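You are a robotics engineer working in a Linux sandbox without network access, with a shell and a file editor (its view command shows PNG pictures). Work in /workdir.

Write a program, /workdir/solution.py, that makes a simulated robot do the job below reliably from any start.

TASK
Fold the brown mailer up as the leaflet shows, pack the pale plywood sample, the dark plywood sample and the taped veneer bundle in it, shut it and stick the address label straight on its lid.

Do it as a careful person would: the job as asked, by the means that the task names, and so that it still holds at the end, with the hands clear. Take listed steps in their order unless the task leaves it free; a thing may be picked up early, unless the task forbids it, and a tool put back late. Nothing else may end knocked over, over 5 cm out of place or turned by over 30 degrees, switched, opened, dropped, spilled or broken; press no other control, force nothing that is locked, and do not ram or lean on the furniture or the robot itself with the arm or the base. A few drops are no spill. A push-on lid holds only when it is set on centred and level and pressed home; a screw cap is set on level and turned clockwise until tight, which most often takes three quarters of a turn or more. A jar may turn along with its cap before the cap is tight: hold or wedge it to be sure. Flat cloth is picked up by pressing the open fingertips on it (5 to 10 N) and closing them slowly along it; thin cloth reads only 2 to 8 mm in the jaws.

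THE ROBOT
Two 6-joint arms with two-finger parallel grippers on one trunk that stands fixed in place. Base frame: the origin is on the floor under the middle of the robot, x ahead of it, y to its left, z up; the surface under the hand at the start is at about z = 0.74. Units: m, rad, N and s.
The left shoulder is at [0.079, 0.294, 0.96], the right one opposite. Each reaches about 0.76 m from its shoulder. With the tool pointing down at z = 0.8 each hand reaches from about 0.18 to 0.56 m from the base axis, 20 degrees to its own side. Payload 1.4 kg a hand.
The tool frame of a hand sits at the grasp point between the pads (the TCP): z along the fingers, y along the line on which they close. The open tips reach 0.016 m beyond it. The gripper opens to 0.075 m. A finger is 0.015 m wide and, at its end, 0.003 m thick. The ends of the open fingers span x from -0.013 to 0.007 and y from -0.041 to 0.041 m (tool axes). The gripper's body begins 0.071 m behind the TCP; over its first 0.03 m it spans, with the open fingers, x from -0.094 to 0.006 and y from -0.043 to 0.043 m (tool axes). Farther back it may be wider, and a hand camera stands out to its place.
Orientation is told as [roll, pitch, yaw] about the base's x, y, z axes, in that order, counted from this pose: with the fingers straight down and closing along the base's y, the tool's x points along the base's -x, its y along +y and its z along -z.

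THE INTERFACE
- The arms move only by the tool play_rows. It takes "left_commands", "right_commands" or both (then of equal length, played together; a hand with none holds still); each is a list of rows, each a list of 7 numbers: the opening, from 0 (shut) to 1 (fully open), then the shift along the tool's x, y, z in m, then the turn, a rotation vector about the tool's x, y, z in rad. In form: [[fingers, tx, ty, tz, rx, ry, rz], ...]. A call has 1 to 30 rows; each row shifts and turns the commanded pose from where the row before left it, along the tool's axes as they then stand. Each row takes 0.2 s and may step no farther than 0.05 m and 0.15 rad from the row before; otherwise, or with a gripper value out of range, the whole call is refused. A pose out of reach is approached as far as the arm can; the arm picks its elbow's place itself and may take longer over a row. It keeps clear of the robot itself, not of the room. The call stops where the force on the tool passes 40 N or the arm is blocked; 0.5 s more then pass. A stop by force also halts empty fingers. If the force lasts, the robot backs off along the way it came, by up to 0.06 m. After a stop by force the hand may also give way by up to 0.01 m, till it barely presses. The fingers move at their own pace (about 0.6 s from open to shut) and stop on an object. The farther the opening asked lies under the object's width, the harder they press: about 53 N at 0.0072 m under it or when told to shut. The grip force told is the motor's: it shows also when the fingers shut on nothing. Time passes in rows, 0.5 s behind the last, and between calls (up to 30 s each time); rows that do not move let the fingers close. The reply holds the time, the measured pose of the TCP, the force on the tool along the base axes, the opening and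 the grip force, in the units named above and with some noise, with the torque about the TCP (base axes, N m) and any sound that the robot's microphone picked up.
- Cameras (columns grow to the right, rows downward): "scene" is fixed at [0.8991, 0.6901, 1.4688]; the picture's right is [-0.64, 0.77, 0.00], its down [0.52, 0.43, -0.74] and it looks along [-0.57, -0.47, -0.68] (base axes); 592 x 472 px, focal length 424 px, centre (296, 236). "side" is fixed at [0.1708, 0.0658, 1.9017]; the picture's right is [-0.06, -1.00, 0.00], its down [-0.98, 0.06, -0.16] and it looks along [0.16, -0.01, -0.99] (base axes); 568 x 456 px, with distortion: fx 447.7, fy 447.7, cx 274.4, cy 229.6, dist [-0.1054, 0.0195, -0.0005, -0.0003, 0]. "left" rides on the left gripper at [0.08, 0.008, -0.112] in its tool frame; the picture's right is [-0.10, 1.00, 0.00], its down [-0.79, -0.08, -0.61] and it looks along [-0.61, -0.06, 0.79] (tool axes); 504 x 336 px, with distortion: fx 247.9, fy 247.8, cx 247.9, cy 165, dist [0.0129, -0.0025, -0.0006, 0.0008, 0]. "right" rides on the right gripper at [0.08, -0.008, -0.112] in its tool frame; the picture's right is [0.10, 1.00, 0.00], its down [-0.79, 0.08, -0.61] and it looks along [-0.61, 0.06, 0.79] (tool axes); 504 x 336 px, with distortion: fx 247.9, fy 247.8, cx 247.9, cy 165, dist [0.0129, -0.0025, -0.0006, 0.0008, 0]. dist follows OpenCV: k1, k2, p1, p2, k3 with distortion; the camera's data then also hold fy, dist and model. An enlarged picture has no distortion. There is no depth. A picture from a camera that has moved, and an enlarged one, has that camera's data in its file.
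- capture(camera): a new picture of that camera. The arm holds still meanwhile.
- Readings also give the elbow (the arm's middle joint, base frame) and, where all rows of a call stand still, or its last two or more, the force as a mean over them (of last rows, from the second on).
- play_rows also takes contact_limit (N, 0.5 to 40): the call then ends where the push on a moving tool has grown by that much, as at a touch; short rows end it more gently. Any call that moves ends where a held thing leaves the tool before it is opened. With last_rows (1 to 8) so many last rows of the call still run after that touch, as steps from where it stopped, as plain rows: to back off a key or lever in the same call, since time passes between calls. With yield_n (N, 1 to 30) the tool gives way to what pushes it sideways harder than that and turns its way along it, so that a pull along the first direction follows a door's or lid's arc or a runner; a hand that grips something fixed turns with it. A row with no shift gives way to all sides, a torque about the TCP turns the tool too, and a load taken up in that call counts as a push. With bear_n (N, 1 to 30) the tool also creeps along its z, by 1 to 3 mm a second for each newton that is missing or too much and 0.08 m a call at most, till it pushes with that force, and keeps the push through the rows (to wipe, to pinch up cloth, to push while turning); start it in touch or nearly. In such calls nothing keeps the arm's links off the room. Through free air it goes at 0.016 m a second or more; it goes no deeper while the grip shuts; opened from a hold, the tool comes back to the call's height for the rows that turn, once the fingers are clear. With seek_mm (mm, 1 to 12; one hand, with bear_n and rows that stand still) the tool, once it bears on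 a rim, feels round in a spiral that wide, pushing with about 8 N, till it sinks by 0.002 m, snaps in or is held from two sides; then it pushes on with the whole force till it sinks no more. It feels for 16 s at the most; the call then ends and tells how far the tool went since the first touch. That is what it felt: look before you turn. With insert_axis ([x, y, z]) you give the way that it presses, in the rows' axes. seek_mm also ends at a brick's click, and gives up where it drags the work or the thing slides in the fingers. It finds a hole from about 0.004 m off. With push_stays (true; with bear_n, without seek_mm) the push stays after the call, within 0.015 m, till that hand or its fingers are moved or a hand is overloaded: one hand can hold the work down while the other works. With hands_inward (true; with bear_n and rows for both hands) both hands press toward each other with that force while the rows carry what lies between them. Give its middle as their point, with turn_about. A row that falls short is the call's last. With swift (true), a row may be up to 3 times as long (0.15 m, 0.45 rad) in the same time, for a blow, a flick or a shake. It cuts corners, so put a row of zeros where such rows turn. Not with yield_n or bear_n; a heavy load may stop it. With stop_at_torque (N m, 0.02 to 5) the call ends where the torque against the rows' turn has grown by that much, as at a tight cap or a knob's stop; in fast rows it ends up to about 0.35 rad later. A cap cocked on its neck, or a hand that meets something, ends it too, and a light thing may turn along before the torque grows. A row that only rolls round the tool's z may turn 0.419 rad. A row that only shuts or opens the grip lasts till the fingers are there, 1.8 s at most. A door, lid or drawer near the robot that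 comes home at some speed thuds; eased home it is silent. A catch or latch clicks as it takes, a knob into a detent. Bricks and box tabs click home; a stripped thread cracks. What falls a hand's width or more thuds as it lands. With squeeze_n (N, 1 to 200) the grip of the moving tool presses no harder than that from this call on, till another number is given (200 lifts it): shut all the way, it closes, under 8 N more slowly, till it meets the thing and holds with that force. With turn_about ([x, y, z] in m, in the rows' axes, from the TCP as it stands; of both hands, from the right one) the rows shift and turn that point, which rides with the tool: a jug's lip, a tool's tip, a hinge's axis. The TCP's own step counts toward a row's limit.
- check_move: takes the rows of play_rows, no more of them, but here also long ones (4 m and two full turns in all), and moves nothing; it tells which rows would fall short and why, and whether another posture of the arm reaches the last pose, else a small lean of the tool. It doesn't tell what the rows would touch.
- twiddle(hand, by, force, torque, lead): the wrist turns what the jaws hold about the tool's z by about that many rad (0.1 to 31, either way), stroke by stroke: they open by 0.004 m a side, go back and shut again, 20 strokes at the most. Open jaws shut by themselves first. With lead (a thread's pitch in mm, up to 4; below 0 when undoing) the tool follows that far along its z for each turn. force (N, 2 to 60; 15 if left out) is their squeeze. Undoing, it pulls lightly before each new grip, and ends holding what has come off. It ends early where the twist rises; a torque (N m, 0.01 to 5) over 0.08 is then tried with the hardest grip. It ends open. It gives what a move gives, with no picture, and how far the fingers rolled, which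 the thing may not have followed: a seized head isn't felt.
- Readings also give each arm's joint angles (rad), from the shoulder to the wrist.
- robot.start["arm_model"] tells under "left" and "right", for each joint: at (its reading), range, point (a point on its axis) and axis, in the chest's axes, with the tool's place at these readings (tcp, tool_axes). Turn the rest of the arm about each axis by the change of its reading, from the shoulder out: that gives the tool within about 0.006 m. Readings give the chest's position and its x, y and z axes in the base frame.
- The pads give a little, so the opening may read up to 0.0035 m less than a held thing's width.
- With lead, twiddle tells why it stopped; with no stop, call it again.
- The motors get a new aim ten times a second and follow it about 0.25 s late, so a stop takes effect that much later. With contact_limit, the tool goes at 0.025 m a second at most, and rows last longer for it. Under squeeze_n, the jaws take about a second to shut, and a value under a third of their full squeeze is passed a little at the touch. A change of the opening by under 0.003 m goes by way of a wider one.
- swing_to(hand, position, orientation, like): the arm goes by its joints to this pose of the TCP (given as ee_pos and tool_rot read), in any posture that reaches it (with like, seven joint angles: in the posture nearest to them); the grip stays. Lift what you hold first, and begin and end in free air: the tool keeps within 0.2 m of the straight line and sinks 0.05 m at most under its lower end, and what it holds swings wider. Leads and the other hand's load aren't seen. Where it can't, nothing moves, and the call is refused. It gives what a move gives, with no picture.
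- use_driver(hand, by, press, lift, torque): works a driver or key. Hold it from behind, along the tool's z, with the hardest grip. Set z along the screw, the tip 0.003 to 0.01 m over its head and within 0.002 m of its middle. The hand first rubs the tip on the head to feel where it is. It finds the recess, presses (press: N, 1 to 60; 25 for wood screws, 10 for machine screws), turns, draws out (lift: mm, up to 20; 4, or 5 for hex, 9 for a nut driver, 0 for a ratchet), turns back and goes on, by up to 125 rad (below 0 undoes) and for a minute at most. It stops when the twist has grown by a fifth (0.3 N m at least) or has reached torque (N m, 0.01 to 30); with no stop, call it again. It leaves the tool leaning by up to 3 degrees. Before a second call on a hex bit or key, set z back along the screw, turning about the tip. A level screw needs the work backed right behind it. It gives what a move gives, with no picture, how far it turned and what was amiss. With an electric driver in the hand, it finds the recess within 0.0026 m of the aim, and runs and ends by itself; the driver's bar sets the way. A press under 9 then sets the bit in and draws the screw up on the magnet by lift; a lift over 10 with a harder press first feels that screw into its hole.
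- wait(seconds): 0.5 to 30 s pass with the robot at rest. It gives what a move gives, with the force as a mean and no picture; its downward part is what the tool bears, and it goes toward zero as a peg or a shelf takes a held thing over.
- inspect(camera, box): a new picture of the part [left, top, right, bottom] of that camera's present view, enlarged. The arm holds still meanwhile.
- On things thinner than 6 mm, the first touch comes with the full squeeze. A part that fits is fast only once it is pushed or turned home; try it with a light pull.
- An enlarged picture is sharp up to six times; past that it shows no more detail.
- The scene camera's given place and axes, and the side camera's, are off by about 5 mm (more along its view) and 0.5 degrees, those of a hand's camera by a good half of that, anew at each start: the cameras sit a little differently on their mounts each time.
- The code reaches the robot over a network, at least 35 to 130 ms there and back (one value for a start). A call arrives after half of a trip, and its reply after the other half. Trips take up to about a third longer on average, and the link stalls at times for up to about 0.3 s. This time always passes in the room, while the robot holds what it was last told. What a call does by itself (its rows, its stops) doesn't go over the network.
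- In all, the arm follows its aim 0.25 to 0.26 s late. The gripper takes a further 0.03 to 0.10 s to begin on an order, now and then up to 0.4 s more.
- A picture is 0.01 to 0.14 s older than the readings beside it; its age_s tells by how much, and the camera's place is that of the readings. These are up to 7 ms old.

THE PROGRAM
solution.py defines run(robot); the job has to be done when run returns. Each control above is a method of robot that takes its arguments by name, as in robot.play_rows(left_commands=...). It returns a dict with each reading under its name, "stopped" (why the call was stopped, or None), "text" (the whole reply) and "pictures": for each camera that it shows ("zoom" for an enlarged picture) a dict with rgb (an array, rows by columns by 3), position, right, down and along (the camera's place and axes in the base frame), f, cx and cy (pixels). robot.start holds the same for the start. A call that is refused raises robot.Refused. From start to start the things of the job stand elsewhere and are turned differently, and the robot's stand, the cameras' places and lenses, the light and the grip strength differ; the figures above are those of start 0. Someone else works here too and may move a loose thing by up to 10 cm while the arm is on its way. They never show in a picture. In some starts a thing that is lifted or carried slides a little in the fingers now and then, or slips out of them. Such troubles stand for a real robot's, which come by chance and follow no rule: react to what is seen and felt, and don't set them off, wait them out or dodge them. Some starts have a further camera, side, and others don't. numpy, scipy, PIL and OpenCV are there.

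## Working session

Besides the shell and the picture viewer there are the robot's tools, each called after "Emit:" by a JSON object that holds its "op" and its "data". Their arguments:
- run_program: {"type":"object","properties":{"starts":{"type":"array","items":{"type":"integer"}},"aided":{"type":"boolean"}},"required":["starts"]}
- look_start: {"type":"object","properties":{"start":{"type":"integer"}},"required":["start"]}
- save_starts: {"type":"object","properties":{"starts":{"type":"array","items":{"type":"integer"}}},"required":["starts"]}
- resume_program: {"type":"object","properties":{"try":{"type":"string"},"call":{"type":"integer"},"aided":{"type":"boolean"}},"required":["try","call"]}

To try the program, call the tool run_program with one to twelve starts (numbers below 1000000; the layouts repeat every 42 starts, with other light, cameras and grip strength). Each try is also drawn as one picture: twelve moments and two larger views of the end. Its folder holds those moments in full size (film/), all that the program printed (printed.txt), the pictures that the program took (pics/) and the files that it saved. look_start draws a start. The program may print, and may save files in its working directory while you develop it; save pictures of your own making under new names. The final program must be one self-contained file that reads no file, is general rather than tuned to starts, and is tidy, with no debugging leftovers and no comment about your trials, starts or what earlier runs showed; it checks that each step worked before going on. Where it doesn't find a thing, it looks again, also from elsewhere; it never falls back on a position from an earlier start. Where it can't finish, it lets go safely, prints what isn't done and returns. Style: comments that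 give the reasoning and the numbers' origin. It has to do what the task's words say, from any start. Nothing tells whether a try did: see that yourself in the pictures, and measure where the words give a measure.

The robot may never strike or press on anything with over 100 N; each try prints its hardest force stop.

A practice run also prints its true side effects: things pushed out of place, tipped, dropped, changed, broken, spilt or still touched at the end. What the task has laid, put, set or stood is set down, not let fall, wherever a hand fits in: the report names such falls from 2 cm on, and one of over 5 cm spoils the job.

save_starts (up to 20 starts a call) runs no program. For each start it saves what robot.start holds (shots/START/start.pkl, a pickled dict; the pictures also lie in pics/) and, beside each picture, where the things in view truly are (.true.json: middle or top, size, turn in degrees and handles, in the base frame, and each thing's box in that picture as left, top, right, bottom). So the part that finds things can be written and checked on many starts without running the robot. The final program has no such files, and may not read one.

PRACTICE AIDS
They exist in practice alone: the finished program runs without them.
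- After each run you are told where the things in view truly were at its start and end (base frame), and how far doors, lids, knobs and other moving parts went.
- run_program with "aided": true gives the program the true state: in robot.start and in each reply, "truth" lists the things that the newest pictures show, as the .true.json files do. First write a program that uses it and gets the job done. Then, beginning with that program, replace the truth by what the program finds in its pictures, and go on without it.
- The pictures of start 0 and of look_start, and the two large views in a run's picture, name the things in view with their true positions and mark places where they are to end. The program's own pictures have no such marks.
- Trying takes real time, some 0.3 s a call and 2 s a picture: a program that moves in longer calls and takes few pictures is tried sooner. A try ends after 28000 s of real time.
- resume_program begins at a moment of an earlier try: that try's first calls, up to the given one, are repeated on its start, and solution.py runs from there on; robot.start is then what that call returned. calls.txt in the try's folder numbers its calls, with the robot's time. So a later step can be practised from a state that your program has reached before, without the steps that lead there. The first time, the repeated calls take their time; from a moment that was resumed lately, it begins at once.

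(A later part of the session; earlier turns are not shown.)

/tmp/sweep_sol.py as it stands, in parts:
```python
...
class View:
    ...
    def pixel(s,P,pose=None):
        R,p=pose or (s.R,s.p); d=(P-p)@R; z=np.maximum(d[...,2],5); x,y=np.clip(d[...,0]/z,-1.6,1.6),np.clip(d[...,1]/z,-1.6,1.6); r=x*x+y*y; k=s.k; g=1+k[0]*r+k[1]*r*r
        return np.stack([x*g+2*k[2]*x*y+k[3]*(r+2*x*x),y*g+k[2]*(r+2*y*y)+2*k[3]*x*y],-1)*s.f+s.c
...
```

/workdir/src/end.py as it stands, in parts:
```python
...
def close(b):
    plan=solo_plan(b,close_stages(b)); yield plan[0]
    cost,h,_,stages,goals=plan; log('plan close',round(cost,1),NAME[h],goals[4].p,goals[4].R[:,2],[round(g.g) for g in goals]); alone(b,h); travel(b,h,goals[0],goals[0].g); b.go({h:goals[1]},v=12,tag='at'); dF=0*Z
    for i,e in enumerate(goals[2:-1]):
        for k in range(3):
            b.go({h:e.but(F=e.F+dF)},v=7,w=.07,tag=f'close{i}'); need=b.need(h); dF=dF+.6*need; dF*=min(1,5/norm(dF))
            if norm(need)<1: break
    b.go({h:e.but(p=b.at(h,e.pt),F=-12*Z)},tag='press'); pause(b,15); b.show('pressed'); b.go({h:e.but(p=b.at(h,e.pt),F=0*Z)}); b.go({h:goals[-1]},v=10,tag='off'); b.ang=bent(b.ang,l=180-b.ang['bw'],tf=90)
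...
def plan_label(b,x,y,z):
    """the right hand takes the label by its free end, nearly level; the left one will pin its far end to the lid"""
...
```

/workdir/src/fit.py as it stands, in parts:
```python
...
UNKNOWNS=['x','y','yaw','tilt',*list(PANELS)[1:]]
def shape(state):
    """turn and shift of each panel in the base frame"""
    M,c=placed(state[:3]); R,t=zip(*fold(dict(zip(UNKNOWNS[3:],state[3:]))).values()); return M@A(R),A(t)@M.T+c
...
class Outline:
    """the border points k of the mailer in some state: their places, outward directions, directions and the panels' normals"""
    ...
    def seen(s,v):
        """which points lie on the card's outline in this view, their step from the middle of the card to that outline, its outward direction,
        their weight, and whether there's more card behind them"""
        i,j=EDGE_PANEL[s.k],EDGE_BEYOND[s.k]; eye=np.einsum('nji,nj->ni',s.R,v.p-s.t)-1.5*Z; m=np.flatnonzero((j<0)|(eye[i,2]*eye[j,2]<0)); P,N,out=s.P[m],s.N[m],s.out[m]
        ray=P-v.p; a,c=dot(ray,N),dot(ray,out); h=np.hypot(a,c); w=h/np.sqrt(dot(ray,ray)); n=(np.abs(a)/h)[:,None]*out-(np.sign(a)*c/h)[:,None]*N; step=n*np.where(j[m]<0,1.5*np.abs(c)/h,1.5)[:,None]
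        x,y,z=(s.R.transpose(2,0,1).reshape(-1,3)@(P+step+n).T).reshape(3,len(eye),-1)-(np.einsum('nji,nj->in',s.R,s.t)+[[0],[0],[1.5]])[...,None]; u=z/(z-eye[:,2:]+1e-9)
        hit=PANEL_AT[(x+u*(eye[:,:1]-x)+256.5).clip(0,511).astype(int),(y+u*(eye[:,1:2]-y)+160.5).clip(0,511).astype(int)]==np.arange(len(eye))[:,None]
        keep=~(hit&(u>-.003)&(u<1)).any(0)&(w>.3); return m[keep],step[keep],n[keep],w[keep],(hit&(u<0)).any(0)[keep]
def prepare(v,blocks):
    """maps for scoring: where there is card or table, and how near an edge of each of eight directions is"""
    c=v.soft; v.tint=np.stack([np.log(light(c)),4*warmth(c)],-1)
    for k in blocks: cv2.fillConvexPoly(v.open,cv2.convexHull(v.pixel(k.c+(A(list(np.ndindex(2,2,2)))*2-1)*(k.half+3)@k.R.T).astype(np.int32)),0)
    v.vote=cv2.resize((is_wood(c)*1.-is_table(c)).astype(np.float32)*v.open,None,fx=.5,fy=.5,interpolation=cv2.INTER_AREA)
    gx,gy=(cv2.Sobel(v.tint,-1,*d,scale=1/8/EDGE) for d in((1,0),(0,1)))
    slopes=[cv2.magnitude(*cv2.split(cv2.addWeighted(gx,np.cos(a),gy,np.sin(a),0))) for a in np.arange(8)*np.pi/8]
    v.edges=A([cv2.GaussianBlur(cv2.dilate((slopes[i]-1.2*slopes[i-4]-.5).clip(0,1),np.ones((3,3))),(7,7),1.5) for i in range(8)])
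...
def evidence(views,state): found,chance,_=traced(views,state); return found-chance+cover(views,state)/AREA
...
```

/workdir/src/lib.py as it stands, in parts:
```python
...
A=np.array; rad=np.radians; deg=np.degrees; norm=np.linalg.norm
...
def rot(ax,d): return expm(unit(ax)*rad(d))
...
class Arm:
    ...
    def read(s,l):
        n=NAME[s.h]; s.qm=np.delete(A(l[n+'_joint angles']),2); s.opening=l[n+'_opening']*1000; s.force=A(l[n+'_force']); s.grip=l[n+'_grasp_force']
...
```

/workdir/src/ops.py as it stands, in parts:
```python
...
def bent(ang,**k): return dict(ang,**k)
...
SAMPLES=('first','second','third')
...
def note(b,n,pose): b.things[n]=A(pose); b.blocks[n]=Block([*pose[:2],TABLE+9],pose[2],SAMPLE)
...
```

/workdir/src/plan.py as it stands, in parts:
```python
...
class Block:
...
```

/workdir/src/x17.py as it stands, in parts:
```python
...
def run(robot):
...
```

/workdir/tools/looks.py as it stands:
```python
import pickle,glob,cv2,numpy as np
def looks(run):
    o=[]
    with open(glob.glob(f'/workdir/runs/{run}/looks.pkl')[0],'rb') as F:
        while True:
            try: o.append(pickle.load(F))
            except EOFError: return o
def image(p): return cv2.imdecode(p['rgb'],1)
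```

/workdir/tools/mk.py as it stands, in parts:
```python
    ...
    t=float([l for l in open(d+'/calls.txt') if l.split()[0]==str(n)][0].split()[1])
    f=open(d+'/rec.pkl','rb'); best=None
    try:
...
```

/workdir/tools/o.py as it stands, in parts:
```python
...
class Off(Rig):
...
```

```bash
cd /workdir; cat tools/o.py; cat tools/fb.py; cat tools/mock.py | head -80; ls runs/067_start228 runs/067_start228/pics | head -30
```

```text
# offline planner bench
import os,sys,time
os.chdir('/tmp'); CMD=None
for _n in('lib','geo','vis','plan','see','fit','ops','end'): exec(open(f'/workdir/src/{_n}.py').read())
os.chdir('/workdir')
class Off(Rig):
    def __init__(s,pose,**ang):
        s.ang=dict({k:0 for k in(*PANELS,'tilt')},**ang); s.set(*pose); s.blocks={}; s.things={}; s.packed={}; s.shun={}; s.arm={h:type('a',(),{'cal':USUAL*0}) for h in NAME}
def taz(R):
    z=R[:,2]; t=deg(np.arccos(-z[2])); az=deg(np.arctan2(z[1],z[0])); r=logm(aim(t,az).T@R)[2]; return f'({t:.0f},{az:.0f},{deg(r):.0f})'
def tell(b,plan,full=1):
    if not plan or len(plan)==1: print('none'); return
    cost,h,g,stages,way=plan[:5]; print(round(cost,1),NAME[h],'hold',g and (g.p,taz(g.R),g.g))
    if full:
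        C=rate(b,-h,g.p[None],g.R[None],g.g,b.ang,{'base':20})[1][0] if g else None
        for s,e in zip(stages,way):
            q,B,c=rate(b,h,e.p[None],e.R[None],e.g,s.ang,s.touch,e.pt)
            print('  ',e.p.round(),taz(e.R),deg(q[0]).round(),round(c[0],1),room(b,B[0],s.ang,s.touch,1),g and round(float(apart(B,C)[0])),g and room(b,C,s.ang,{'base':20},1),f'off{s.off(e.R[None])[0]:.0f}' if hasattr(s,'off') else '')
def log(*a): VERB and print(*a)
VERB=0
def solo(b,pushes):
    best=(np.inf,'.')
    for p in pushes:
        for h in NAME:
            o=choices(b,h,p.stages)
            if o: best=min(best,(chain(o)[0],NAME[h][0]))
    return best
def amap(f,ang,xs=(480,400,320),ys=(100,0,-100),yaws=(-180,-150,-120,-105,-90)):
    print('    '+' '.join(f'{a:<13}' for a in yaws))
    for x in xs:
        o=''
        for a in yaws:
            for y in ys:
                b=Off((x,y,a),**ang); c,h=solo(b,f(b)); o+=f'{h}{min(c,99):<3.0f}' if c<np.inf else '.   '
            o+='| '
        print(x,o)
def counts(b,h,stages):
    o=[]
    for s in stages: p,l=s.place(POSES); o.append(int((rate(b,h,p,POSES,s.opening,s.ang,s.touch)[2]+l<np.inf).sum()))
    return o
def why(b,h,stages,k):
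    for s in stages:
        e=s.goals[k]; R=b.M@e.R; q,m=ik(h,b.c+b.M@e.p-R@e.pt,R); B=balls(h,q,e.g); print('  ',e.p.round(),taz(e.R),e.g,deg(q).round(),round(deg(m)),room(b,B,s.ang,s.touch,1))
def hold_near(s): return lambda P:norm((P-[-10*s,0,0])[:,:2]*[1,2],axis=1)/40+np.where(s*P[:,0]>15,np.inf,0)
def blame(b,h,stages,ks=None,label=lambda k:k):
    for k in ks or range(len(stages[0].goals)):
        o=[]
        for i,s in enumerate(stages):
            e=s.goals[k]; R=b.M@e.R; q,m=ik(h,b.c+b.M@e.p-R@e.pt,R); B=balls(h,q,e.g); bad={n:v for n,v in room(b,B,s.ang,s.touch,1).items() if v[0]<.3}
            lim=np.minimum(q-LIM[:,0],LIM[:,1]-q)
            if deg(m)<4: o.append(f'{i}:q{lim.argmin()+1}({deg(m):.0f})')
            elif bad: o.append(f'{i}:'+','.join(f'{n}{v[1]}({v[0]})' for n,v in bad.items()))
        print(label(k),' '.join(o[:5]) or 'OK')
BOX=dict(fw=90,bw=90,rfe=90,lfe=90,rbe=90,lbe=90,row=90,low=90,rwt=90,lwt=90,riw=90,liw=90)
def state(n):
    b=Off((400,0,-90)); b.__dict__.update(pickle.load(open(f'/tmp/m_start{n}/state.pkl','rb'))); return b
def plot(bs,name='view/s.png'):
    out=[]
    for b in bs:
        im=np.zeros(GRID.shape[:2]+(3,),np.uint8); c=b.blocks['clutter']; im[c.table>0]=(60,110,60); im[c.gap==0]=(0,0,200); im[footprint(b)]=(70,130,190)
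        for n,k in b.blocks.items():
            if n!='clutter': im[k.away(GRID*[1,1,0]+k.c*Z)==0]=(255,255,255) if n=='label' else(40,40,40) if n=='feeder' else(150,220,240)
        out.append(im[::-1,::-1])
    out+=[0*out[0]]*(-len(out)%4); cv2.imwrite(name,np.vstack([np.hstack(out[i:i+4]) for i in range(0,len(out),4)]))
# bench for the articulated fit
exec(open('/workdir/tools/o.py').read()); exec(open('/workdir/tools/looks.py').read()); exec(open('/workdir/src/fit.py').read())
RUNS=[os.path.basename(d) for d in sorted(glob.glob('/workdir/runs/06[1-9]*')) if os.path.exists(d+'/looks.pkl')]
def views_of(l,cams=None):
    out=[]
    for p in l['pics']:
        if cams and p['cam'] not in cams: continue
        v=View(dict(p,rgb=image(p))); v.cam=p['cam']
        if p['cam'] in l['fixed']: v.R,v.p=v.moved(l['fixed'][p['cam']]); v.spread=np.r_[[rad(.08)]*3,1,1,1]
        else: h=RIGHT if p['cam']=='right' else LEFT; a=l['arm'][h]; v.R,v.p=true_camera(h,read_joints(v,h),a['play'],a['cal']); v.spread=np.r_[[rad(.2)]*3,1.5,1.5,1.5]
        mask_arms(v,{h:(a['qm']+a['cal'][:6],a['g'],a['cal'][25:28]) for h,a in l['arm'].items()}); out.append(v)
    return out
def blocks_of(l):
    o=[]
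    for n in SAMPLES:
        if n in l['blocks']: k=Block(l['blocks'][n][0],0,l['blocks'][n][2]); k.R=l['blocks'][n][1]; o.append(k)
    return o
def true_state(l):
    m=l['th']['brown mailer']; return A([m['centre'][0]*1000,m['centre'][1]*1000,(m['yaw']+270)%360-270]+[l['ang'][k] for k in UNKNOWNS[3:]],float)
def seen_of(l): return {'x','y','yaw','tilt'}|{''.join(w[0] for w in n.split()[2:]) for n in l['seen'] if n.startswith('brown mailer ')}
def draw(views,state,name='view/s.png',w=500,extra=None):
    O=Outline(state); ims=[]
    for v in views:
        im=np.clip(v.rgb,0,255).astype(np.uint8)[...,::-1].copy(); im[v.open==0]//=2; k,step,n,ww,backed=O.seen(v); P=O.P[k]
        for u,bk in zip(v.pixel(P+step),backed): cv2.circle(im,tuple(np.round(u*8).astype(int)),6,(255,0,0) if bk else(0,0,255),-1,cv2.LINE_AA,3)
        s=min(w/im.shape[1],.8*w/im.shape[0]); im=cv2.resize(im,None,fx=s,fy=s,interpolation=cv2.INTER_AREA); ims.append(cv2.copyMakeBorder(im,0,int(.8*w)-im.shape[0],0,w-im.shape[1],0))
    row=np.hstack(ims)
    if name: cv2.imwrite(name,row)
    return row
def hints_of(l):
    st=l['guess'].setdefault('step',None)
    if not st: return []
    op,n=st; n=n if n in UNKNOWNS else None
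    if op=='<lambda>' and n in('rbe','lbe'): return ['bw']
    if n in('row','low'): return ['bw',n[0]+'iw'] if l['prev'][UNKNOWNS.index(n)]>15 else [n]
    return ['l','tf'] if n=='l' else [n]*bool(n)
def bench(run,cams=None,only=None):
    L=looks(run); s=None; out=[]
    for i,l in enumerate(L):
        tr=true_state(l)
        if s is None: s=tr*0
        if only and i not in only: s=tr; continue
        if 'guess' in l: s[:3]=l['guess']['pose']
        else: s[:3]=true_state(L[max(0,i-1)])[:3]; l['guess']={'step':None}
        l['prev']=s.copy(); t0=time.time(); V=views_of(l,cams); [prepare(v,blocks_of(l) if 'blocks' in l else[]) for v in V]; lat=[k for k in'rl' if all(e['ang'][k+'ow']>88 for e in L[i:])]; s[3:]=list(settled(s,lat).values()); s,q=fit_mailer(V,s,[n for n in hints_of(l) if n[0] not in lat or n=='l' or 'lw' in n],[k+j for k in lat for j in LATCHED]); s[3:]=list(settled(s,lat).values()); d=s-tr; seen=seen_of(l)
        for k in'rl': j=UNKNOWNS.index(k+'wt'); d[j+1]+=d[j]; d[j]=0
        hid={s_+k for s_ in'rl' for k in('fe','be') if tr[UNKNOWNS.index(s_+'ow')]>80}
        bad=[f'{k}={a:.0f}{e:+.0f}'+'?'*(k not in seen) for k,a,e in zip(UNKNOWNS,tr,d) if abs(e)>(2.5 if k in('x','y') else 1.5 if k=='yaw' else 4) and k not in hid]
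        bad=[e for e in bad if not(e[1:3]=='iw' and tr[UNKNOWNS.index(e[0]+'ow')]>88)]
        if bad or q<.8: print(f'{run} {i} {(l["guess"].get("step") or "--")[1]} q{q:.2f} {time.time()-t0:.0f}s',*bad,flush=True); out.append((V,s,tr))
    return out
# smoke test of solution.py on an ideal robot: mock.py START
import os,sys,pickle,json,glob
s0=int(sys.argv[1]); os.makedirs(f'/tmp/m_start{s0}',exist_ok=True); os.chdir(f'/tmp/m_start{s0}'); exec(open(os.environ.get('SOL','/workdir/solution.py')).read())
class Mock:
    Refused=Exception
    def __init__(s):
        s.start=pickle.load(open(f'/workdir/shots/{s0%42}/start.pkl','rb')); s.t=0; s.n=0
        s.start['truth']=[t for f in glob.glob(f'/workdir/shots/{s0%42}/pics/*.true.json') for t in json.load(open(f))['things']]
        if 0:
            for h in NAME: s.start[NAME[h]+'_joint angles']=np.insert(CMD[h]['qc'],2,0)
            s.start['truth']=[]; ANG.update(CMD['ang'])
        s.pose={h:fk(h,np.delete(A(s.start[NAME[h]+'_joint angles']),2))[:2] for h in NAME}; s.l=dict(s.start,text='',stopped=None,truth=[]); s.l['text']='t: 0'
    def play_rows(s,**k):
        for h in NAME:
            p,R=s.pose[h]
            for r in k.get(NAME[h]+'_commands',[]): p=p+R@A(r[1:4])*1000; R=R@expm(r[4:]); s.l[NAME[h]+'_opening']=r[0]*.075
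            s.pose[h]=p,R; s.l[NAME[h]+'_joint angles']=np.insert(ik(h,p,R)[0],2,0)
        s.t+=.5+.2*max(len(k.get(n+'_commands',[])) for n in NAME.values()); s.l['t']=round(s.t,1); return dict(s.l)
    def capture(s,camera): return dict(s.l,pictures=s.start['pictures'])
    def inspect(s,**k): return dict(s.l)
    def wait(s,seconds): return dict(s.l)
    def swing_to(s,**k): return dict(s.l)
Rig.need=lambda s,h:A([0,0,1e-6]); Rig.at=lambda s,h,pt=TIP:s.goal(h,pt).p
ANG={k:0 for k in(*PANELS,'tilt')}; ANG.update({a.split('=')[0]:float(a.split('=')[1]) for a in sys.argv[2:]}); _tr=Rig.truth
_b=Rig.box
def _box(s):
    if not hasattr(s,'boxed'): _b(s); s.boxed=1
Rig.box=_box
def after(name,f):
    old=globals()[name]
    def new(b,*a,**k):
        g=old(b,*a,**k); yield next(g); next(g,None); b.latched.add(a[0]); b.ang=bent(b.ang,**f(*a))
    globals()[name]=new
after('roll',lambda n:dict({n+k:a for k,a in LATCHED.items()},fw=87,bw=84))
_tk=take_ear
def take_ear(b,h,*a):
    try: _tk(b,h,*a)
    except Short as e:
        if str(e)!='ear slips': raise
on_feeder=lambda *a:False
def look(b): b.truth(); log('ANG',b.last['t'],A([*b.c[:2],b.yaw]).round())
def survey(b):
    b.box(); b.joints({h:WATCH for h in NAME},75); T={n.split()[0]:A([t['centre'][0]*1000,t['centre'][1]*1000,t['yaw']]) for n,t in b.th.items() if 'sample' in n or 'bundle' in n or n=='address label'}
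    for n,k in zip(SAMPLES,('pale','dark','taped')): note(b,n,T[k])
    note_label(b,T['address']); views=[View(p) for c,p in m.start['pictures'].items() if c in b.fixed]; st=m.start
    for v in views: mask_arms(v,{h:(np.delete(A(st[NAME[h]+'_joint angles']),2),75,0) for h in NAME})
    known=footprint(b,25)|np.any([k.away(GRID*[1,1,0]+k.c*Z)<(55 if n=='feeder' else 30) for n,k in b.blocks.items()],0)|((GRID[...,0]<590)&(GRID[...,0]>200)&(np.abs(GRID[...,1]-40)<600)); b.blocks['clutter']=Clutter(views,known)
_rt=retreat
def retreat(b):
    if not os.path.exists('state.pkl'): pickle.dump({k:v for k,v in b.__dict__.items() if k not in('r','last','cams')},open('state.pkl','wb'))
    if os.environ.get('STOP','1')=='1': raise KeyboardInterrupt
    _rt(b)
if os.path.exists('state.pkl'): os.remove('state.pkl')
seek=lambda *a:0; snap=lambda *a:None; find_label=lambda v:(0,0); fit_label=lambda v,p:(B.things['label'],1)
_rk=rake
def rake(b,n): _rk(b,n); note(b,n,b.things[n]-[50,0,0])
_rd=Arm.read
def _r(s,l): _rd(s,l); s.opening=47 if abs(s.opening-40)<.1 else s.opening
Arm.read=_r; _i=Rig.__init__
def _init(s,r): global B; B=s; _i(s,r)
Rig.__init__=_init
m=Mock(); t0=time.time()
try: run(m)
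except KeyboardInterrupt: log('FAIL',[l for l in open('log.txt') if l.startswith('STEP')][-1:])
print('start',s0,'time',round(m.t),'cpu',round(time.time()-t0)); print(''.join(l[:170].rstrip()+'\n' for l in open('log.txt') if l.startswith(tuple(os.environ.get('SHOW','FAIL,RETRY,END,plan,transfer,label').split(',')))))
runs/067_start228:
calls.txt
film
film.png
fits.pkl
log.txt
pics
printed.txt
rec.pkl
solution.py

runs/067_start228/pics:
000_left.json
000_left.png
000_right.json
000_right.png
000_scene.json
000_scene.png
000_side.json
000_side.png
002_scene.json
002_scene.png
003_side.json
003_side.png
005_left.json
005_left.png
007_left.json
007_left.png
010_left.json
010_left.png
```

```bash
cd /workdir; cat src/vis.py src/see.py
```

```text
# ---- pictures ----
CARD=3.
SLOTS=[[(sx*95.4,sy*20),(sx*99.8,sy*20),(sx*99.8,sy*45.5),(sx*95.4,sy*45.5)] for sx in(1,-1) for sy in(1,-1)]
def inside(poly,P):
    a=A(poly,float); b=np.roll(a,-1,0); d=b-a; y=P[:,1:2]
    return (((a[:,1]>y)!=(b[:,1]>y))&(P[:,0:1]<a[:,0]+(y-a[:,1])*d[:,0]/np.where(d[:,1]==0,1e-9,d[:,1]))).sum(1)%2==1
def on_card(P): return np.any([inside(p[3],P) for p in PANELS.values()],0)&~np.any([inside(s,P) for s in SLOTS],0)
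def outline(step=5):
    """points along each panel's border: panel number, place, outward normal, and whether a crease runs there"""
    rows=[]
    for i,(n,(_,_,_,poly)) in enumerate(PANELS.items()):
        for ring in [poly]+(SLOTS if n=='base' else []):
            for a,b in zip(A(ring,float),np.roll(A(ring,float),-1,0)):
                L=norm(b-a)
                if L<3: continue
                k=max(1,int(L/step)); P=a+(b-a)*((np.arange(k)+.5)/k)[:,None]; o=A([b[1]-a[1],a[0]-b[0]])/L
                if inside(ring,P[:1]+.3*o)[0]==(ring is poly): o=-o
                rows.append(np.c_[np.full(k,i),P,np.tile(o,(k,1)),on_card(P+1.2*o)])
    r=np.vstack(rows); return r[:,0].astype(int),np.c_[r[:,1:3],0*r[:,0]],np.c_[r[:,3:5],0*r[:,0]],r[:,5]>0
EDGE_PANEL,EDGE_AT,EDGE_OUT,EDGE_CREASE=outline()
GREEN=A([98,123,100.])
class View:
    def __init__(s,pic):
        rgb=pic['rgb'].astype(np.float32); s.p=A(pic['position'])*1000; s.R=frame(pic['along'],pic['right'])
        s.f=A([pic['f'],pic.get('fy',pic['f'])]); s.c=A([pic['cx'],pic['cy']]); s.k=pic.get('dist',np.zeros(5))
        c=rgb[::4,::4].reshape(-1,3); c=c[(c[:,1]>1.1*c[:,0])&(c[:,1]>1.05*c[:,2])&(c[:,1]>45)]
        s.rgb=rgb*(GREEN/np.median(c,0) if len(c)>150 else np.ones(3)).astype(np.float32); s.soft=cv2.GaussianBlur(s.rgb,(0,0),.7)
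        s.spread=np.r_[[rad(.5)]*3,5,5,5]
    def pixel(s,P,pose=None):
        R,p=pose or (s.R,s.p); d=(P-p)@R; U=(d[...,:2]/np.maximum(d[...,2:],5)).clip(-1.6,1.6); k=s.k
        if not k[0]: return U*s.f+s.c
        x,y=U[...,0],U[...,1]; r=x*x+y*y; g=1+k[0]*r+k[1]*r*r
        return np.stack([x*g+2*k[2]*x*y+k[3]*(r+2*x*x),y*g+k[2]*(r+2*y*y)+2*k[3]*x*y],-1)*s.f+s.c
    def sample(s,U,im=None): return cv2.remap(s.soft if im is None else im,U[...,0].astype(np.float32),U[...,1].astype(np.float32),cv2.INTER_LINEAR,borderMode=cv2.BORDER_REPLICATE)
    def within(s,U,m=3): h,w=s.rgb.shape[:2]; return (U[...,0]>m)&(U[...,0]<w-1-m)&(U[...,1]>m)&(U[...,1]<h-1-m)
    def shows(s,P,U): return s.within(U)&((P-s.p)@s.R[:,2]>.55*norm(P-s.p,axis=-1))&(s.sample(U[None] if U.ndim==2 else U,s.open).reshape(U.shape[:-1])>0)
    def moved(s,x): return expm(x[:3])@s.R,s.p+x[3:]
    def across(s,U,n,L):
        """colours on lines across edge points U, in half pixels: offsets, the fall of red there, and the colours 3 px before and behind"""
        o=np.arange(-L-3,L+3.1,.5); W=U[:,None]+o[:,None]*n[:,None]; C=s.sample(W)
        return o[6:-6],C[:,4:-8]-C[:,8:-4],C[:,:-12],C[:,12:],s.within(W[:,6:-6])
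def light(c): return c[...,0]+c[...,1]+c[...,2]+30
def warmth(c): return (c[...,0]-c[...,1])/light(c)
def yellowness(c): return (c[...,0]-c[...,2])/light(c)
def is_card(c): return (warmth(c)>.01)&(yellowness(c)>.065)&(c[...,0]>70)
def is_table(c): return (warmth(c)<-.04)&(c[...,1]>1.08*c[...,2])
def normals(v,P,T,out,pose):
    U=v.pixel(P,pose); t=v.pixel(P+T,pose)-U; n=t[:,::-1]*[1,-1]/np.maximum(norm(t,axis=1),1e-6)[:,None]
    return U,n*np.sign(((v.pixel(P+out,pose)-U)*n).sum(1))[:,None]
def peaks(o,g,ok,L,least):
    """where on each line the step g is strongest, nearer ones preferred, and which lines have a step at all"""
    sc=np.where(ok,g,0)*np.exp(-.5*(o/L)**2); j=np.clip(sc.argmax(1),1,len(o)-2); i=np.arange(len(j)); a,b,c=g[i,j-1],g[i,j],g[i,j+1]
    return o[j]+.5*np.clip(.5*(a-c)/np.minimum(a-2*b+c,-1e-6),-1,1),sc[i,j]>least
def settle(res,x,prior,scale,rounds=4):
    """robust least squares; prior is the information on x about 0. Gives x, the residuals and the information that they add"""
    step=1e-3/np.sqrt(np.diag(prior)); r=res(x); J=np.stack([(res(x+e*h)-r)/h for e,h in zip(np.eye(len(x)),step)],1); dx=0*x
    for _ in range(rounds):
        w=.25/(1+((r+J@dx)/scale)**2)**1.5/scale**2; H=J.T@(J*w[:,None]); dx=-np.linalg.solve(H+prior,J.T@(w*r)+prior@x)
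    return x+dx,r+J@dx,H
def placed(pose): return rot(Z,pose[2]),A([pose[0],pose[1],TABLE])
def flat_edges(v,P,O,pose,L):
    U,n=normals(v,P,np.cross(Z,O),O,pose); o,fall,a,b,ok=v.across(U,n,L)
    d,good=peaks(o,fall[...,0]/(a[...,0]+20),ok&is_card(a)&(is_table(b)|(is_card(b)&(L<5))),L,.06)
    return good,(U+d[:,None]*n)[good],n[good]
def sight(v,pose,prior,L=32):
    """where the camera must be to see the flat blank as it does: the change of its pose, the information on that, and the edge points that fit"""
    M,c=placed(pose); P=(EDGE_AT[~EDGE_CREASE]+CARD*Z)@M.T+c; O=EDGE_OUT[~EDGE_CREASE]@M.T; x=np.zeros(6)
    for l in[l for l in(32,32,24,16,10,6,4,3,3) if l<=L]:
        good,E,n=flat_edges(v,P,O,v.moved(x),l)
        x,r,H=settle(lambda x:((v.pixel(P[good],v.moved(x))-E)*n).sum(1),x,prior,max(.5,l/4))
    return x,H,int((abs(r)<.7).sum())
def find_flat(views):
    """pose of the flat blank: its shape is slid and turned over the pictures laid on the table, then fitted to the edges"""
    px=5; g=np.stack(np.meshgrid(np.arange(-100,1000,px),np.arange(-650,650,px),[TABLE],indexing='ij'),-1)[:,:,0]; votes=0
    for v in views: U=v.pixel(g); c=v.sample(U); votes=votes+(is_card(c)*1.-is_table(c))*(v.within(U)&((g-v.p)@v.R[:,2]>50))
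    t=np.stack(np.meshgrid(*[np.arange(-350,351,px)]*2,indexing='ij'),-1); shape=on_card(t.reshape(-1,2)*1.).reshape(t.shape[:2]).astype(np.float32)
    shape=2*shape-cv2.dilate(shape,np.ones((13,13))); mid=len(t)//2; best=[]
    for yaw in range(0,360,3):
        m=cv2.matchTemplate(np.clip(votes,-1,1).astype(np.float32),cv2.warpAffine(shape,cv2.getRotationMatrix2D((mid,mid),yaw,1),shape.shape),cv2.TM_CCORR)
        i,j=np.unravel_index(m.argmax(),m.shape); best.append((m.max()/np.abs(shape).sum(),*g[i+mid,j+mid,:2],(yaw+270)%360-270))
    score,*pose=max(best); pose=A(pose,float); x=np.zeros(3+6*len(views)); prior=np.diag(1/np.concatenate([[20,20,5]]+[v.spread for v in views])**2)
    def points(x): M,c=placed(pose+x[:3]); return (EDGE_AT[~EDGE_CREASE]+CARD*Z)@M.T+c,EDGE_OUT[~EDGE_CREASE]@M.T
    for L in(24,16,10,6,4,3):
        found=[flat_edges(v,*points(x),v.moved(d),L) for v,d in zip(views,x[3:].reshape(-1,6))]
        def res(x): P=points(x)[0]; return np.concatenate([((v.pixel(P[k],v.moved(d))-E)*n).sum(1) for v,d,(k,E,n) in zip(views,x[3:].reshape(-1,6),found)])
        x,r,_=settle(res,x,prior,max(.5,L/4))
    return pose+x[:3],score,int((abs(r)<.7).sum())
def finger_outline():
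    """points, directions and outward sides of the open fingers' outline as the hand's camera sees it (tool frame)"""
    rows=[]
    for s in(1,-1):
        face=[(x,37.5*s,z) for x,z in((5.5,14.1),(-2.7,14.5),(-6.7,11.5),(-15.2,2),(-26,-14.2),(-36,-29.6))]
        back=[(7.5,(37.5+t)*s,z) for t,z in((1.6,14.6),(3.7,5.6),(5.3,-4.4),(7.2,-14.4),(13.6,-29.4),(19.9,-44.4))]
        for line,out in((face,(0,-s,0)),(back,(0,s,0)),([(6.9,39.4*s,13.8),(6.9,38.2*s,13.8)],(1,0,1))):
            rows+=[np.r_[a+(b-a)*u,unit(b-a),out] for a,b in zip(A(line),A(line)[1:]) for u in(.125,.375,.625,.875)]
    return np.split(A(rows),3,1)
FINGER_AT,FINGER_DIR,FINGER_OUT=finger_outline()
def seat(v,h):
    """how the camera sits on its mount, from the open fingers' outline, and the information on that"""
    Rm,pm=mount(h); pose=lambda x:(expm(x[:3])@Rm,pm+x[3:]); x=np.zeros(6)
    for L in(16,10,6,3,3):
        U,n=normals(v,FINGER_AT,FINGER_DIR,FINGER_OUT,pose(x)); o,fall,a,b,_=v.across(U,n,L)
        d,good=peaks(o,-fall.mean(-1),(is_card(b)|is_table(b))&(b.max(-1)>1.4*a.max(-1)),L,7); E=(U+d[:,None]*n)[good]
        x,r,H=settle(lambda x:((v.pixel(FINGER_AT[good],pose(x))-E)*n[good]).sum(1),x,np.diag(1/SPREAD[28:]**2),max(.7,L/4))
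    return x,H,int((abs(r)<.7).sum())
def read_joints(v,h): Rm,pm=mount(h); R=v.R@Rm.T; return ik(h,v.p-R@pm,R)[0]
def camera_slopes(h,q,play,cal):
    """the camera's true pose, and how it turns and shifts with each hidden error"""
    R,p=true_camera(h,q,play,cal); step=[true_camera(h,q,play,cal+e*1e-3) for e in np.diag(SPREAD)]
    return R,p,np.stack([np.r_[logm(a@R.T),b-p]/1e-3 for a,b in step],1)
def learn(arm,v,pose):
    """one picture of the flat blank improves the arm's hidden errors (a Kalman step, in units of their spread); False if it doesn't fit"""
    v.R,v.p,J=camera_slopes(arm.h,v.q,v.play,arm.cal); noise=np.diag(np.r_[[.001]*3,[.3]*3]**2); C=J@arm.doubt@J.T+noise
    x,H,n=sight(v,pose,np.linalg.inv(C)); odd=x@np.linalg.solve(C,x); log('  learn',n,round(odd),deg(x[:3]),x[3:])
    if n<60 or odd>40: return False
    R,p=v.moved(x); W=np.linalg.inv(np.eye(6)+H@noise)@H; x=np.linalg.solve(H+1e-9*np.linalg.inv(C),(H+np.linalg.inv(C))@x); info=np.linalg.inv(arm.doubt)+J.T@W@J; g=J.T@W@x
    m,Hm,k=seat(v,arm.h)
    if k>50: D=np.diag(SPREAD)[28:]; info=info+D.T@Hm@D/4; g=g+D.T@Hm@(m-arm.cal[28:])/4
    arm.doubt=np.linalg.inv(info); arm.cal=arm.cal+SPREAD*(arm.doubt@g); v.R,v.p=R,p
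    return True
AWAY=A([-.2,.2,1.3,1.5,1.57,0]); WATCH=ik(RIGHT,A([275.,-262,1020])-aim(30,60)@TIP,aim(30,60))[0]
LOOKS=A([[-.1,.35,1.84,1.1,1.04,-.32],[.07,-.38,2.24,.76,1.08,-.61],[.34,-.22,2.79,-.41,1.3,-1.46],[1.01,.29,2.25,-.19,2,-1.45],[.68,.45,1.86,.32,1.86,-1.55],
         [.74,.98,.82,1.1,1.25,-1.14],[1.03,.49,1.62,1.25,2.02,-.27],[.96,.95,.82,1.37,1.92,1.13],[.28,.27,2.29,-.13,1.18,1.81]])
# ---- the things on the table ----
CELL=5; GRID=np.stack(np.meshgrid(np.arange(100,1000,CELL),np.arange(-750,751,CELL),[0.],indexing='ij'),-1)[:,:,0]
LIMBS=np.split(np.arange(len(RADIUS)+2),np.cumsum([len(FINGER),len(FINGER),12,3,3,len(MOTOR),len(FOREARM)]))
def mask_arms(v,postures):
    """marks the pixels that the arms may cover, limb by limb"""
    v.open=np.ones(v.rgb.shape[:2],np.uint8); ring=A([[np.cos(a),np.sin(a)] for a in rad(np.arange(0,360,30))])@v.R[:,:2].T
    for h,(q,opening,shift) in postures.items():
        B=np.r_[balls(h,q,opening),fk(h,q)[2][1:3]]+shift; far=norm(B-v.p,axis=1); r=np.r_[RADIUS,55,55]+np.minimum(.05*far,16)
        for limb in LIMBS:
            k=limb[((B[limb]-v.p)@v.R[:,2]>r[limb])&(far[limb]>60)]
            if len(k): cv2.fillConvexPoly(v.open,cv2.convexHull(v.pixel(B[k,None]+r[k,None,None]*ring).reshape(-1,2).astype(np.int32)),0)
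def laid_out(views,z,*tests):
    """for each test of colour, the share of the views in which a cell at height z passes it; sharper views count more"""
    total=0; weight=1e-9
    for v in views:
        P=GRID+z*Z; U=v.pixel(P); c=v.sample(U); w=v.shows(P,U)*(v.p[2]-z)/norm(P-v.p,axis=-1)**2; total=total+A([t(c) for t in tests])*w; weight=weight+w
    return (total/weight).astype(np.float32)
def rectangle(half,centre=(0,0)):
    t=np.stack(np.meshgrid(*[np.arange(-120,121,CELL)]*2,indexing='ij'),-1); return (np.abs(t-centre)<=half).all(-1).astype(np.float32)
def match(layers,yaws):
    """the best score at each cell, and its yaw, of templates laid over their maps"""
    turned=lambda t,a:cv2.warpAffine(t,cv2.getRotationMatrix2D((len(t)//2,len(t)//2),float(a),1),t.shape)/np.abs(t).sum()
    scores=A([sum(cv2.filter2D(m,-1,turned(t,a),borderType=cv2.BORDER_CONSTANT) for m,t in layers) for a in yaws]); return scores.max(0),A(yaws)[scores.argmax(0)]
def footprint(b,grow=0):
    """the cells that the mailer covers, seen from above"""
    m=np.zeros(GRID.shape[:2],np.uint8)
    for n,(R,t) in fold(b.ang).items():
        P=(A([[x,y,0] for x,y in PANELS[n][3]])@R.T+t)@b.M.T+b.c; cv2.fillPoly(m,[np.round((P-GRID[0,0])[:,1::-1]/CELL).astype(np.int32)],1)
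    return cv2.distanceTransform(1-m,cv2.DIST_L2,5)*CELL<=grow
def is_wood(c): return (warmth(c)>-.005)&(yellowness(c)>.05)
def is_white(c): return (c.min(-1)>125)&(np.abs(yellowness(c))<.05)
def is_dark(c): return (c.max(-1)<125)&(warmth(c)>-.035)&(yellowness(c)<.03)
SAMPLE=A([50,24,9.]); LABEL=A([33,45,0.]); LABEL_Z=815.
def fit_block(views,pose,half,z,inner,outer,step,reach=(12,8,5,3,3)):
    """fits a block's outline to the pictures. Gives its pose and the share of its outline that was found"""
    corners=A([[x,y,u] for x in(-1,1) for y in(-1,1) for u in(-1,1)])*half; at=lambda x,P:P@rot(Z,pose[2]+x[2]).T+[pose[0]+x[0],pose[1]+x[1],z]; x=np.zeros(3); u=np.linspace(.12,.88,12)[:,None,None]
    for L in reach:
        found=[]; tried=1e-9
        for v in views:
            a=corners[cv2.convexHull(v.pixel(at(x,corners)).astype(np.float32),returnPoints=False)[:,0]]; d=np.roll(a,-1,0)-a; k=norm(d,axis=1)>30; P=(a[k]+u*d[k]).reshape(-1,3); T=np.tile(d[k]/50,(len(u),1))
            U,n=normals(v,at(x,P),at(x,T)-at(x,0*T),at(x,P/50)-at(x,0*P),None); o,fall,c,e,ok=v.across(U,n,L); shown=v.shows(at(x,P),U)
            off,good=peaks(o,step(fall,c),ok&inner(c)&outer(e),L,.04); good&=shown; found.append((v,P[good],(U+off[:,None]*n)[good],n[good])); tried+=shown.sum()
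        x,r,_=settle(lambda x:np.concatenate([((v.pixel(at(x,P))-E)*n).sum(1) for v,P,E,n in found]),x,np.diag(1/A([25,25,20.])**2),max(.7,L/4))
    return pose+x,(np.abs(r)<1.5).sum()/max(tried,24)
def greening(fall,c): return (fall[...,0]-fall[...,1]+.3*np.abs(fall[...,0]))/(c.mean(-1)+20)
def find_samples(views,mailer):
    """poses of the wooden blocks that lie free on the table, the surer ones first"""
    wood,table=laid_out(views,TABLE+9,is_wood,is_table); wood[mailer]=0; table[mailer]=.7; inside=rectangle((50,22)); ring=rectangle((72,47))-rectangle((57,32))
    score,yaw=match([(wood-table,inside),(table-wood,ring)],range(0,180,6)); score[mailer]=0; found=[]
    while score.max()>1:
        i=np.unravel_index(score.argmax(),score.shape); found.append((A([*GRID[i][:2],yaw[i]]),score[i])); score[norm(GRID-GRID[i],axis=-1)<50]=0
    return found
def fit_sample(views,pose): return fit_block(views,pose,SAMPLE,TABLE+9,is_wood,is_table,greening)
def find_label(views):
    """the white label lies on the dark feeder, which reaches out behind it"""
    white,dark=laid_out(views,LABEL_Z,is_white,is_dark); score,yaw=match([(white-.5*dark,rectangle((30,42))),(dark-white,rectangle((55,52),(0,38))*(1-rectangle((38,50))))],range(-270,90,5))
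    i=np.unravel_index(score.argmax(),score.shape); return A([*GRID[i][:2],yaw[i]]),score[i]
def fit_label(views,pose): return fit_block(views,pose,LABEL,LABEL_Z,lambda c:c.min(-1)>110,lambda c:~is_white(c),lambda fall,c:fall[...,2]/(c[...,2]+20),(8,5,3,3))
class Clutter:
    """whatever hides the table and is nothing known; it is taken to be as high as the leaflet's stand"""
    def __init__(s,views,known):
        bare=np.any([laid_out([v],TABLE,is_table)[0]>.5 for v in views],0); s.table=cv2.morphologyEx((bare|known).astype(np.uint8),cv2.MORPH_CLOSE,np.ones((3,3)))
        inner=cv2.morphologyEx(s.table,cv2.MORPH_OPEN,np.ones((9,9))); i,j=(np.flatnonzero(inner.sum(k)>25) for k in(1,0)); top=np.zeros_like(inner); top[i[0]:,j[0]+3:j[-1]-2]=1
        solid=cv2.morphologyEx((1-s.table)*top,cv2.MORPH_OPEN,np.ones((7,7)))*(GRID[...,0]>430); s.gap=cv2.distanceTransform(1-solid.astype(np.uint8),cv2.DIST_L2,5)*CELL
    def away(s,P): return np.hypot(lookup(s.gap,P),np.maximum(P[...,2]-TABLE-280,0))
def lookup(m,P): return m[tuple(np.clip(((P[...,k]-GRID[0,0,k])/CELL+.5).astype(int),0,m.shape[k]-1) for k in(0,1))]
```

```bash
cd /workdir; cat > tools/r.py <<'E'
# offline state of a real run: fits(run) lists its looks; at(run,i) rebuilds the rig at look i; views(l) rebuilds its pictures
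exec(open('/workdir/tools/o.py').read()); import glob
def load(f):
    f=open(f,'rb'); o=[]
    try:
        while 1: o.append(pickle.load(f))
    except EOFError: return o
def rdir(run): return '/workdir/runs/'+run.replace('/','_start')
def fits(run): return load(rdir(run)+'/fits.pkl')
def views(l):
    out=[]
    for d in l['views']:
        v=View({**d['pic'],'rgb':cv2.imdecode(d['pic']['rgb'],-1)}); v.R,v.p,v.spread=d['R'],d['p'],d['spread']; v.open=cv2.imdecode(d['open'],-1); prepare(v,[]); out.append(v)
    return out
def st(l,real=False): a=l['real'] if real else l['ang']; return A([*l['pose'],*[a[k] for k in UNKNOWNS[3:]]],float)
def at(run,i=-1):
    l=fits(run)[i]; b=Off(l['pose']); b.ang=dict(l['ang']); b.packed=l['packed']; b.things=l['things']; r=[e for e in load(rdir(run)+'/rec.pkl') if e[2]['t']<=l['t']][-1]
    for h in NAME: a=Arm(h,r[2]); a.__dict__.update(r[1][h]); b.arm[h]=a
    for n in SAMPLES:
        if n not in b.packed: note(b,n,b.things[n])
    pose=b.things['label']; c=A([*pose[:2],LABEL_Z]); b.blocks['label']=Block(c,pose[2],[45,57,10]); b.blocks['feeder']=Block([*(c+38*rot(Z,pose[2])@Y)[:2],777],pose[2],[72,71,44])
    if 'clutter' in l: b.blocks['clutter']=l['clutter']
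    return b
def draw(views,state,name='view/s.png',w=500):
    O=Outline(state); ims=[]
    for v in views:
        im=np.clip(v.rgb,0,255).astype(np.uint8)[...,::-1].copy(); im[v.open==0]//=2; k,step,n,ww,backed=O.seen(v); P=O.P[k]
        for u,bk in zip(v.pixel(P+step),backed): cv2.circle(im,tuple(np.round(u*8).astype(int)),6,(255,0,0) if bk else(0,0,255),-1,cv2.LINE_AA,3)
        s=min(w/im.shape[1],.8*w/im.shape[0]); im=cv2.resize(im,None,fx=s,fy=s,interpolation=cv2.INTER_AREA); ims.append(cv2.copyMakeBorder(im,0,int(.8*w)-im.shape[0],0,w-im.shape[1],0))
    row=np.hstack(ims)
    if name: cv2.imwrite(name,row)
    return row
def posed(b,**k): c=copy.copy(b); c.ang=bent(b.ang,**k); return c
E
export OMP_NUM_THREADS=1; python3 - <<'E'
exec(open('/workdir/tools/r.py').read())
L=fits('067/228'); l=[e for e in L if abs(e['t']-1202.7)<.1][0]; V=views(l); s=st(l)
r1=draw(V,s,None,420); l2=[e for e in L if abs(e['t']-1246.5)<.1][0]; V2=views(l2); r2=draw(V2,st(l2),None,420); cv2.imwrite('view/s.png',np.vstack([r1,r2]))
print(l['guess'],l['likely'],l['locked']); print(evidence(V,s),evidence(V,st(l2)),evidence(V,l['guess']))
b=at('067/213'); print(b.things['label'], next(close(b)), plan_label(posed(b,l=90,tf=90),20,0,66.5)[0], plan_label(posed(b,l=97,tf=90),20,0,66.5)[0], plan_label(posed(b,l=90,bw=90,tf=90),20,0,66.5)[0])
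E
```

```text
[ 425.2   24.5 -106.1    0.    88.    84.3   95.7   90.    90.    90.    90.    82.    96.   100.8   90.    90.    90.    82.    96.    97.2] ['l', 'tf'] ['low', 'lwt', 'liw', 'lfe', 'lbe', 'row', 'rwt', 'riw', 'rfe', 'rbe', 'rlw', 'llw']
828.0894049498586 898.4094975534779 418.33081981543984
[ 425. -410.  -65.] 3.2870352905043023 inf inf inf
```

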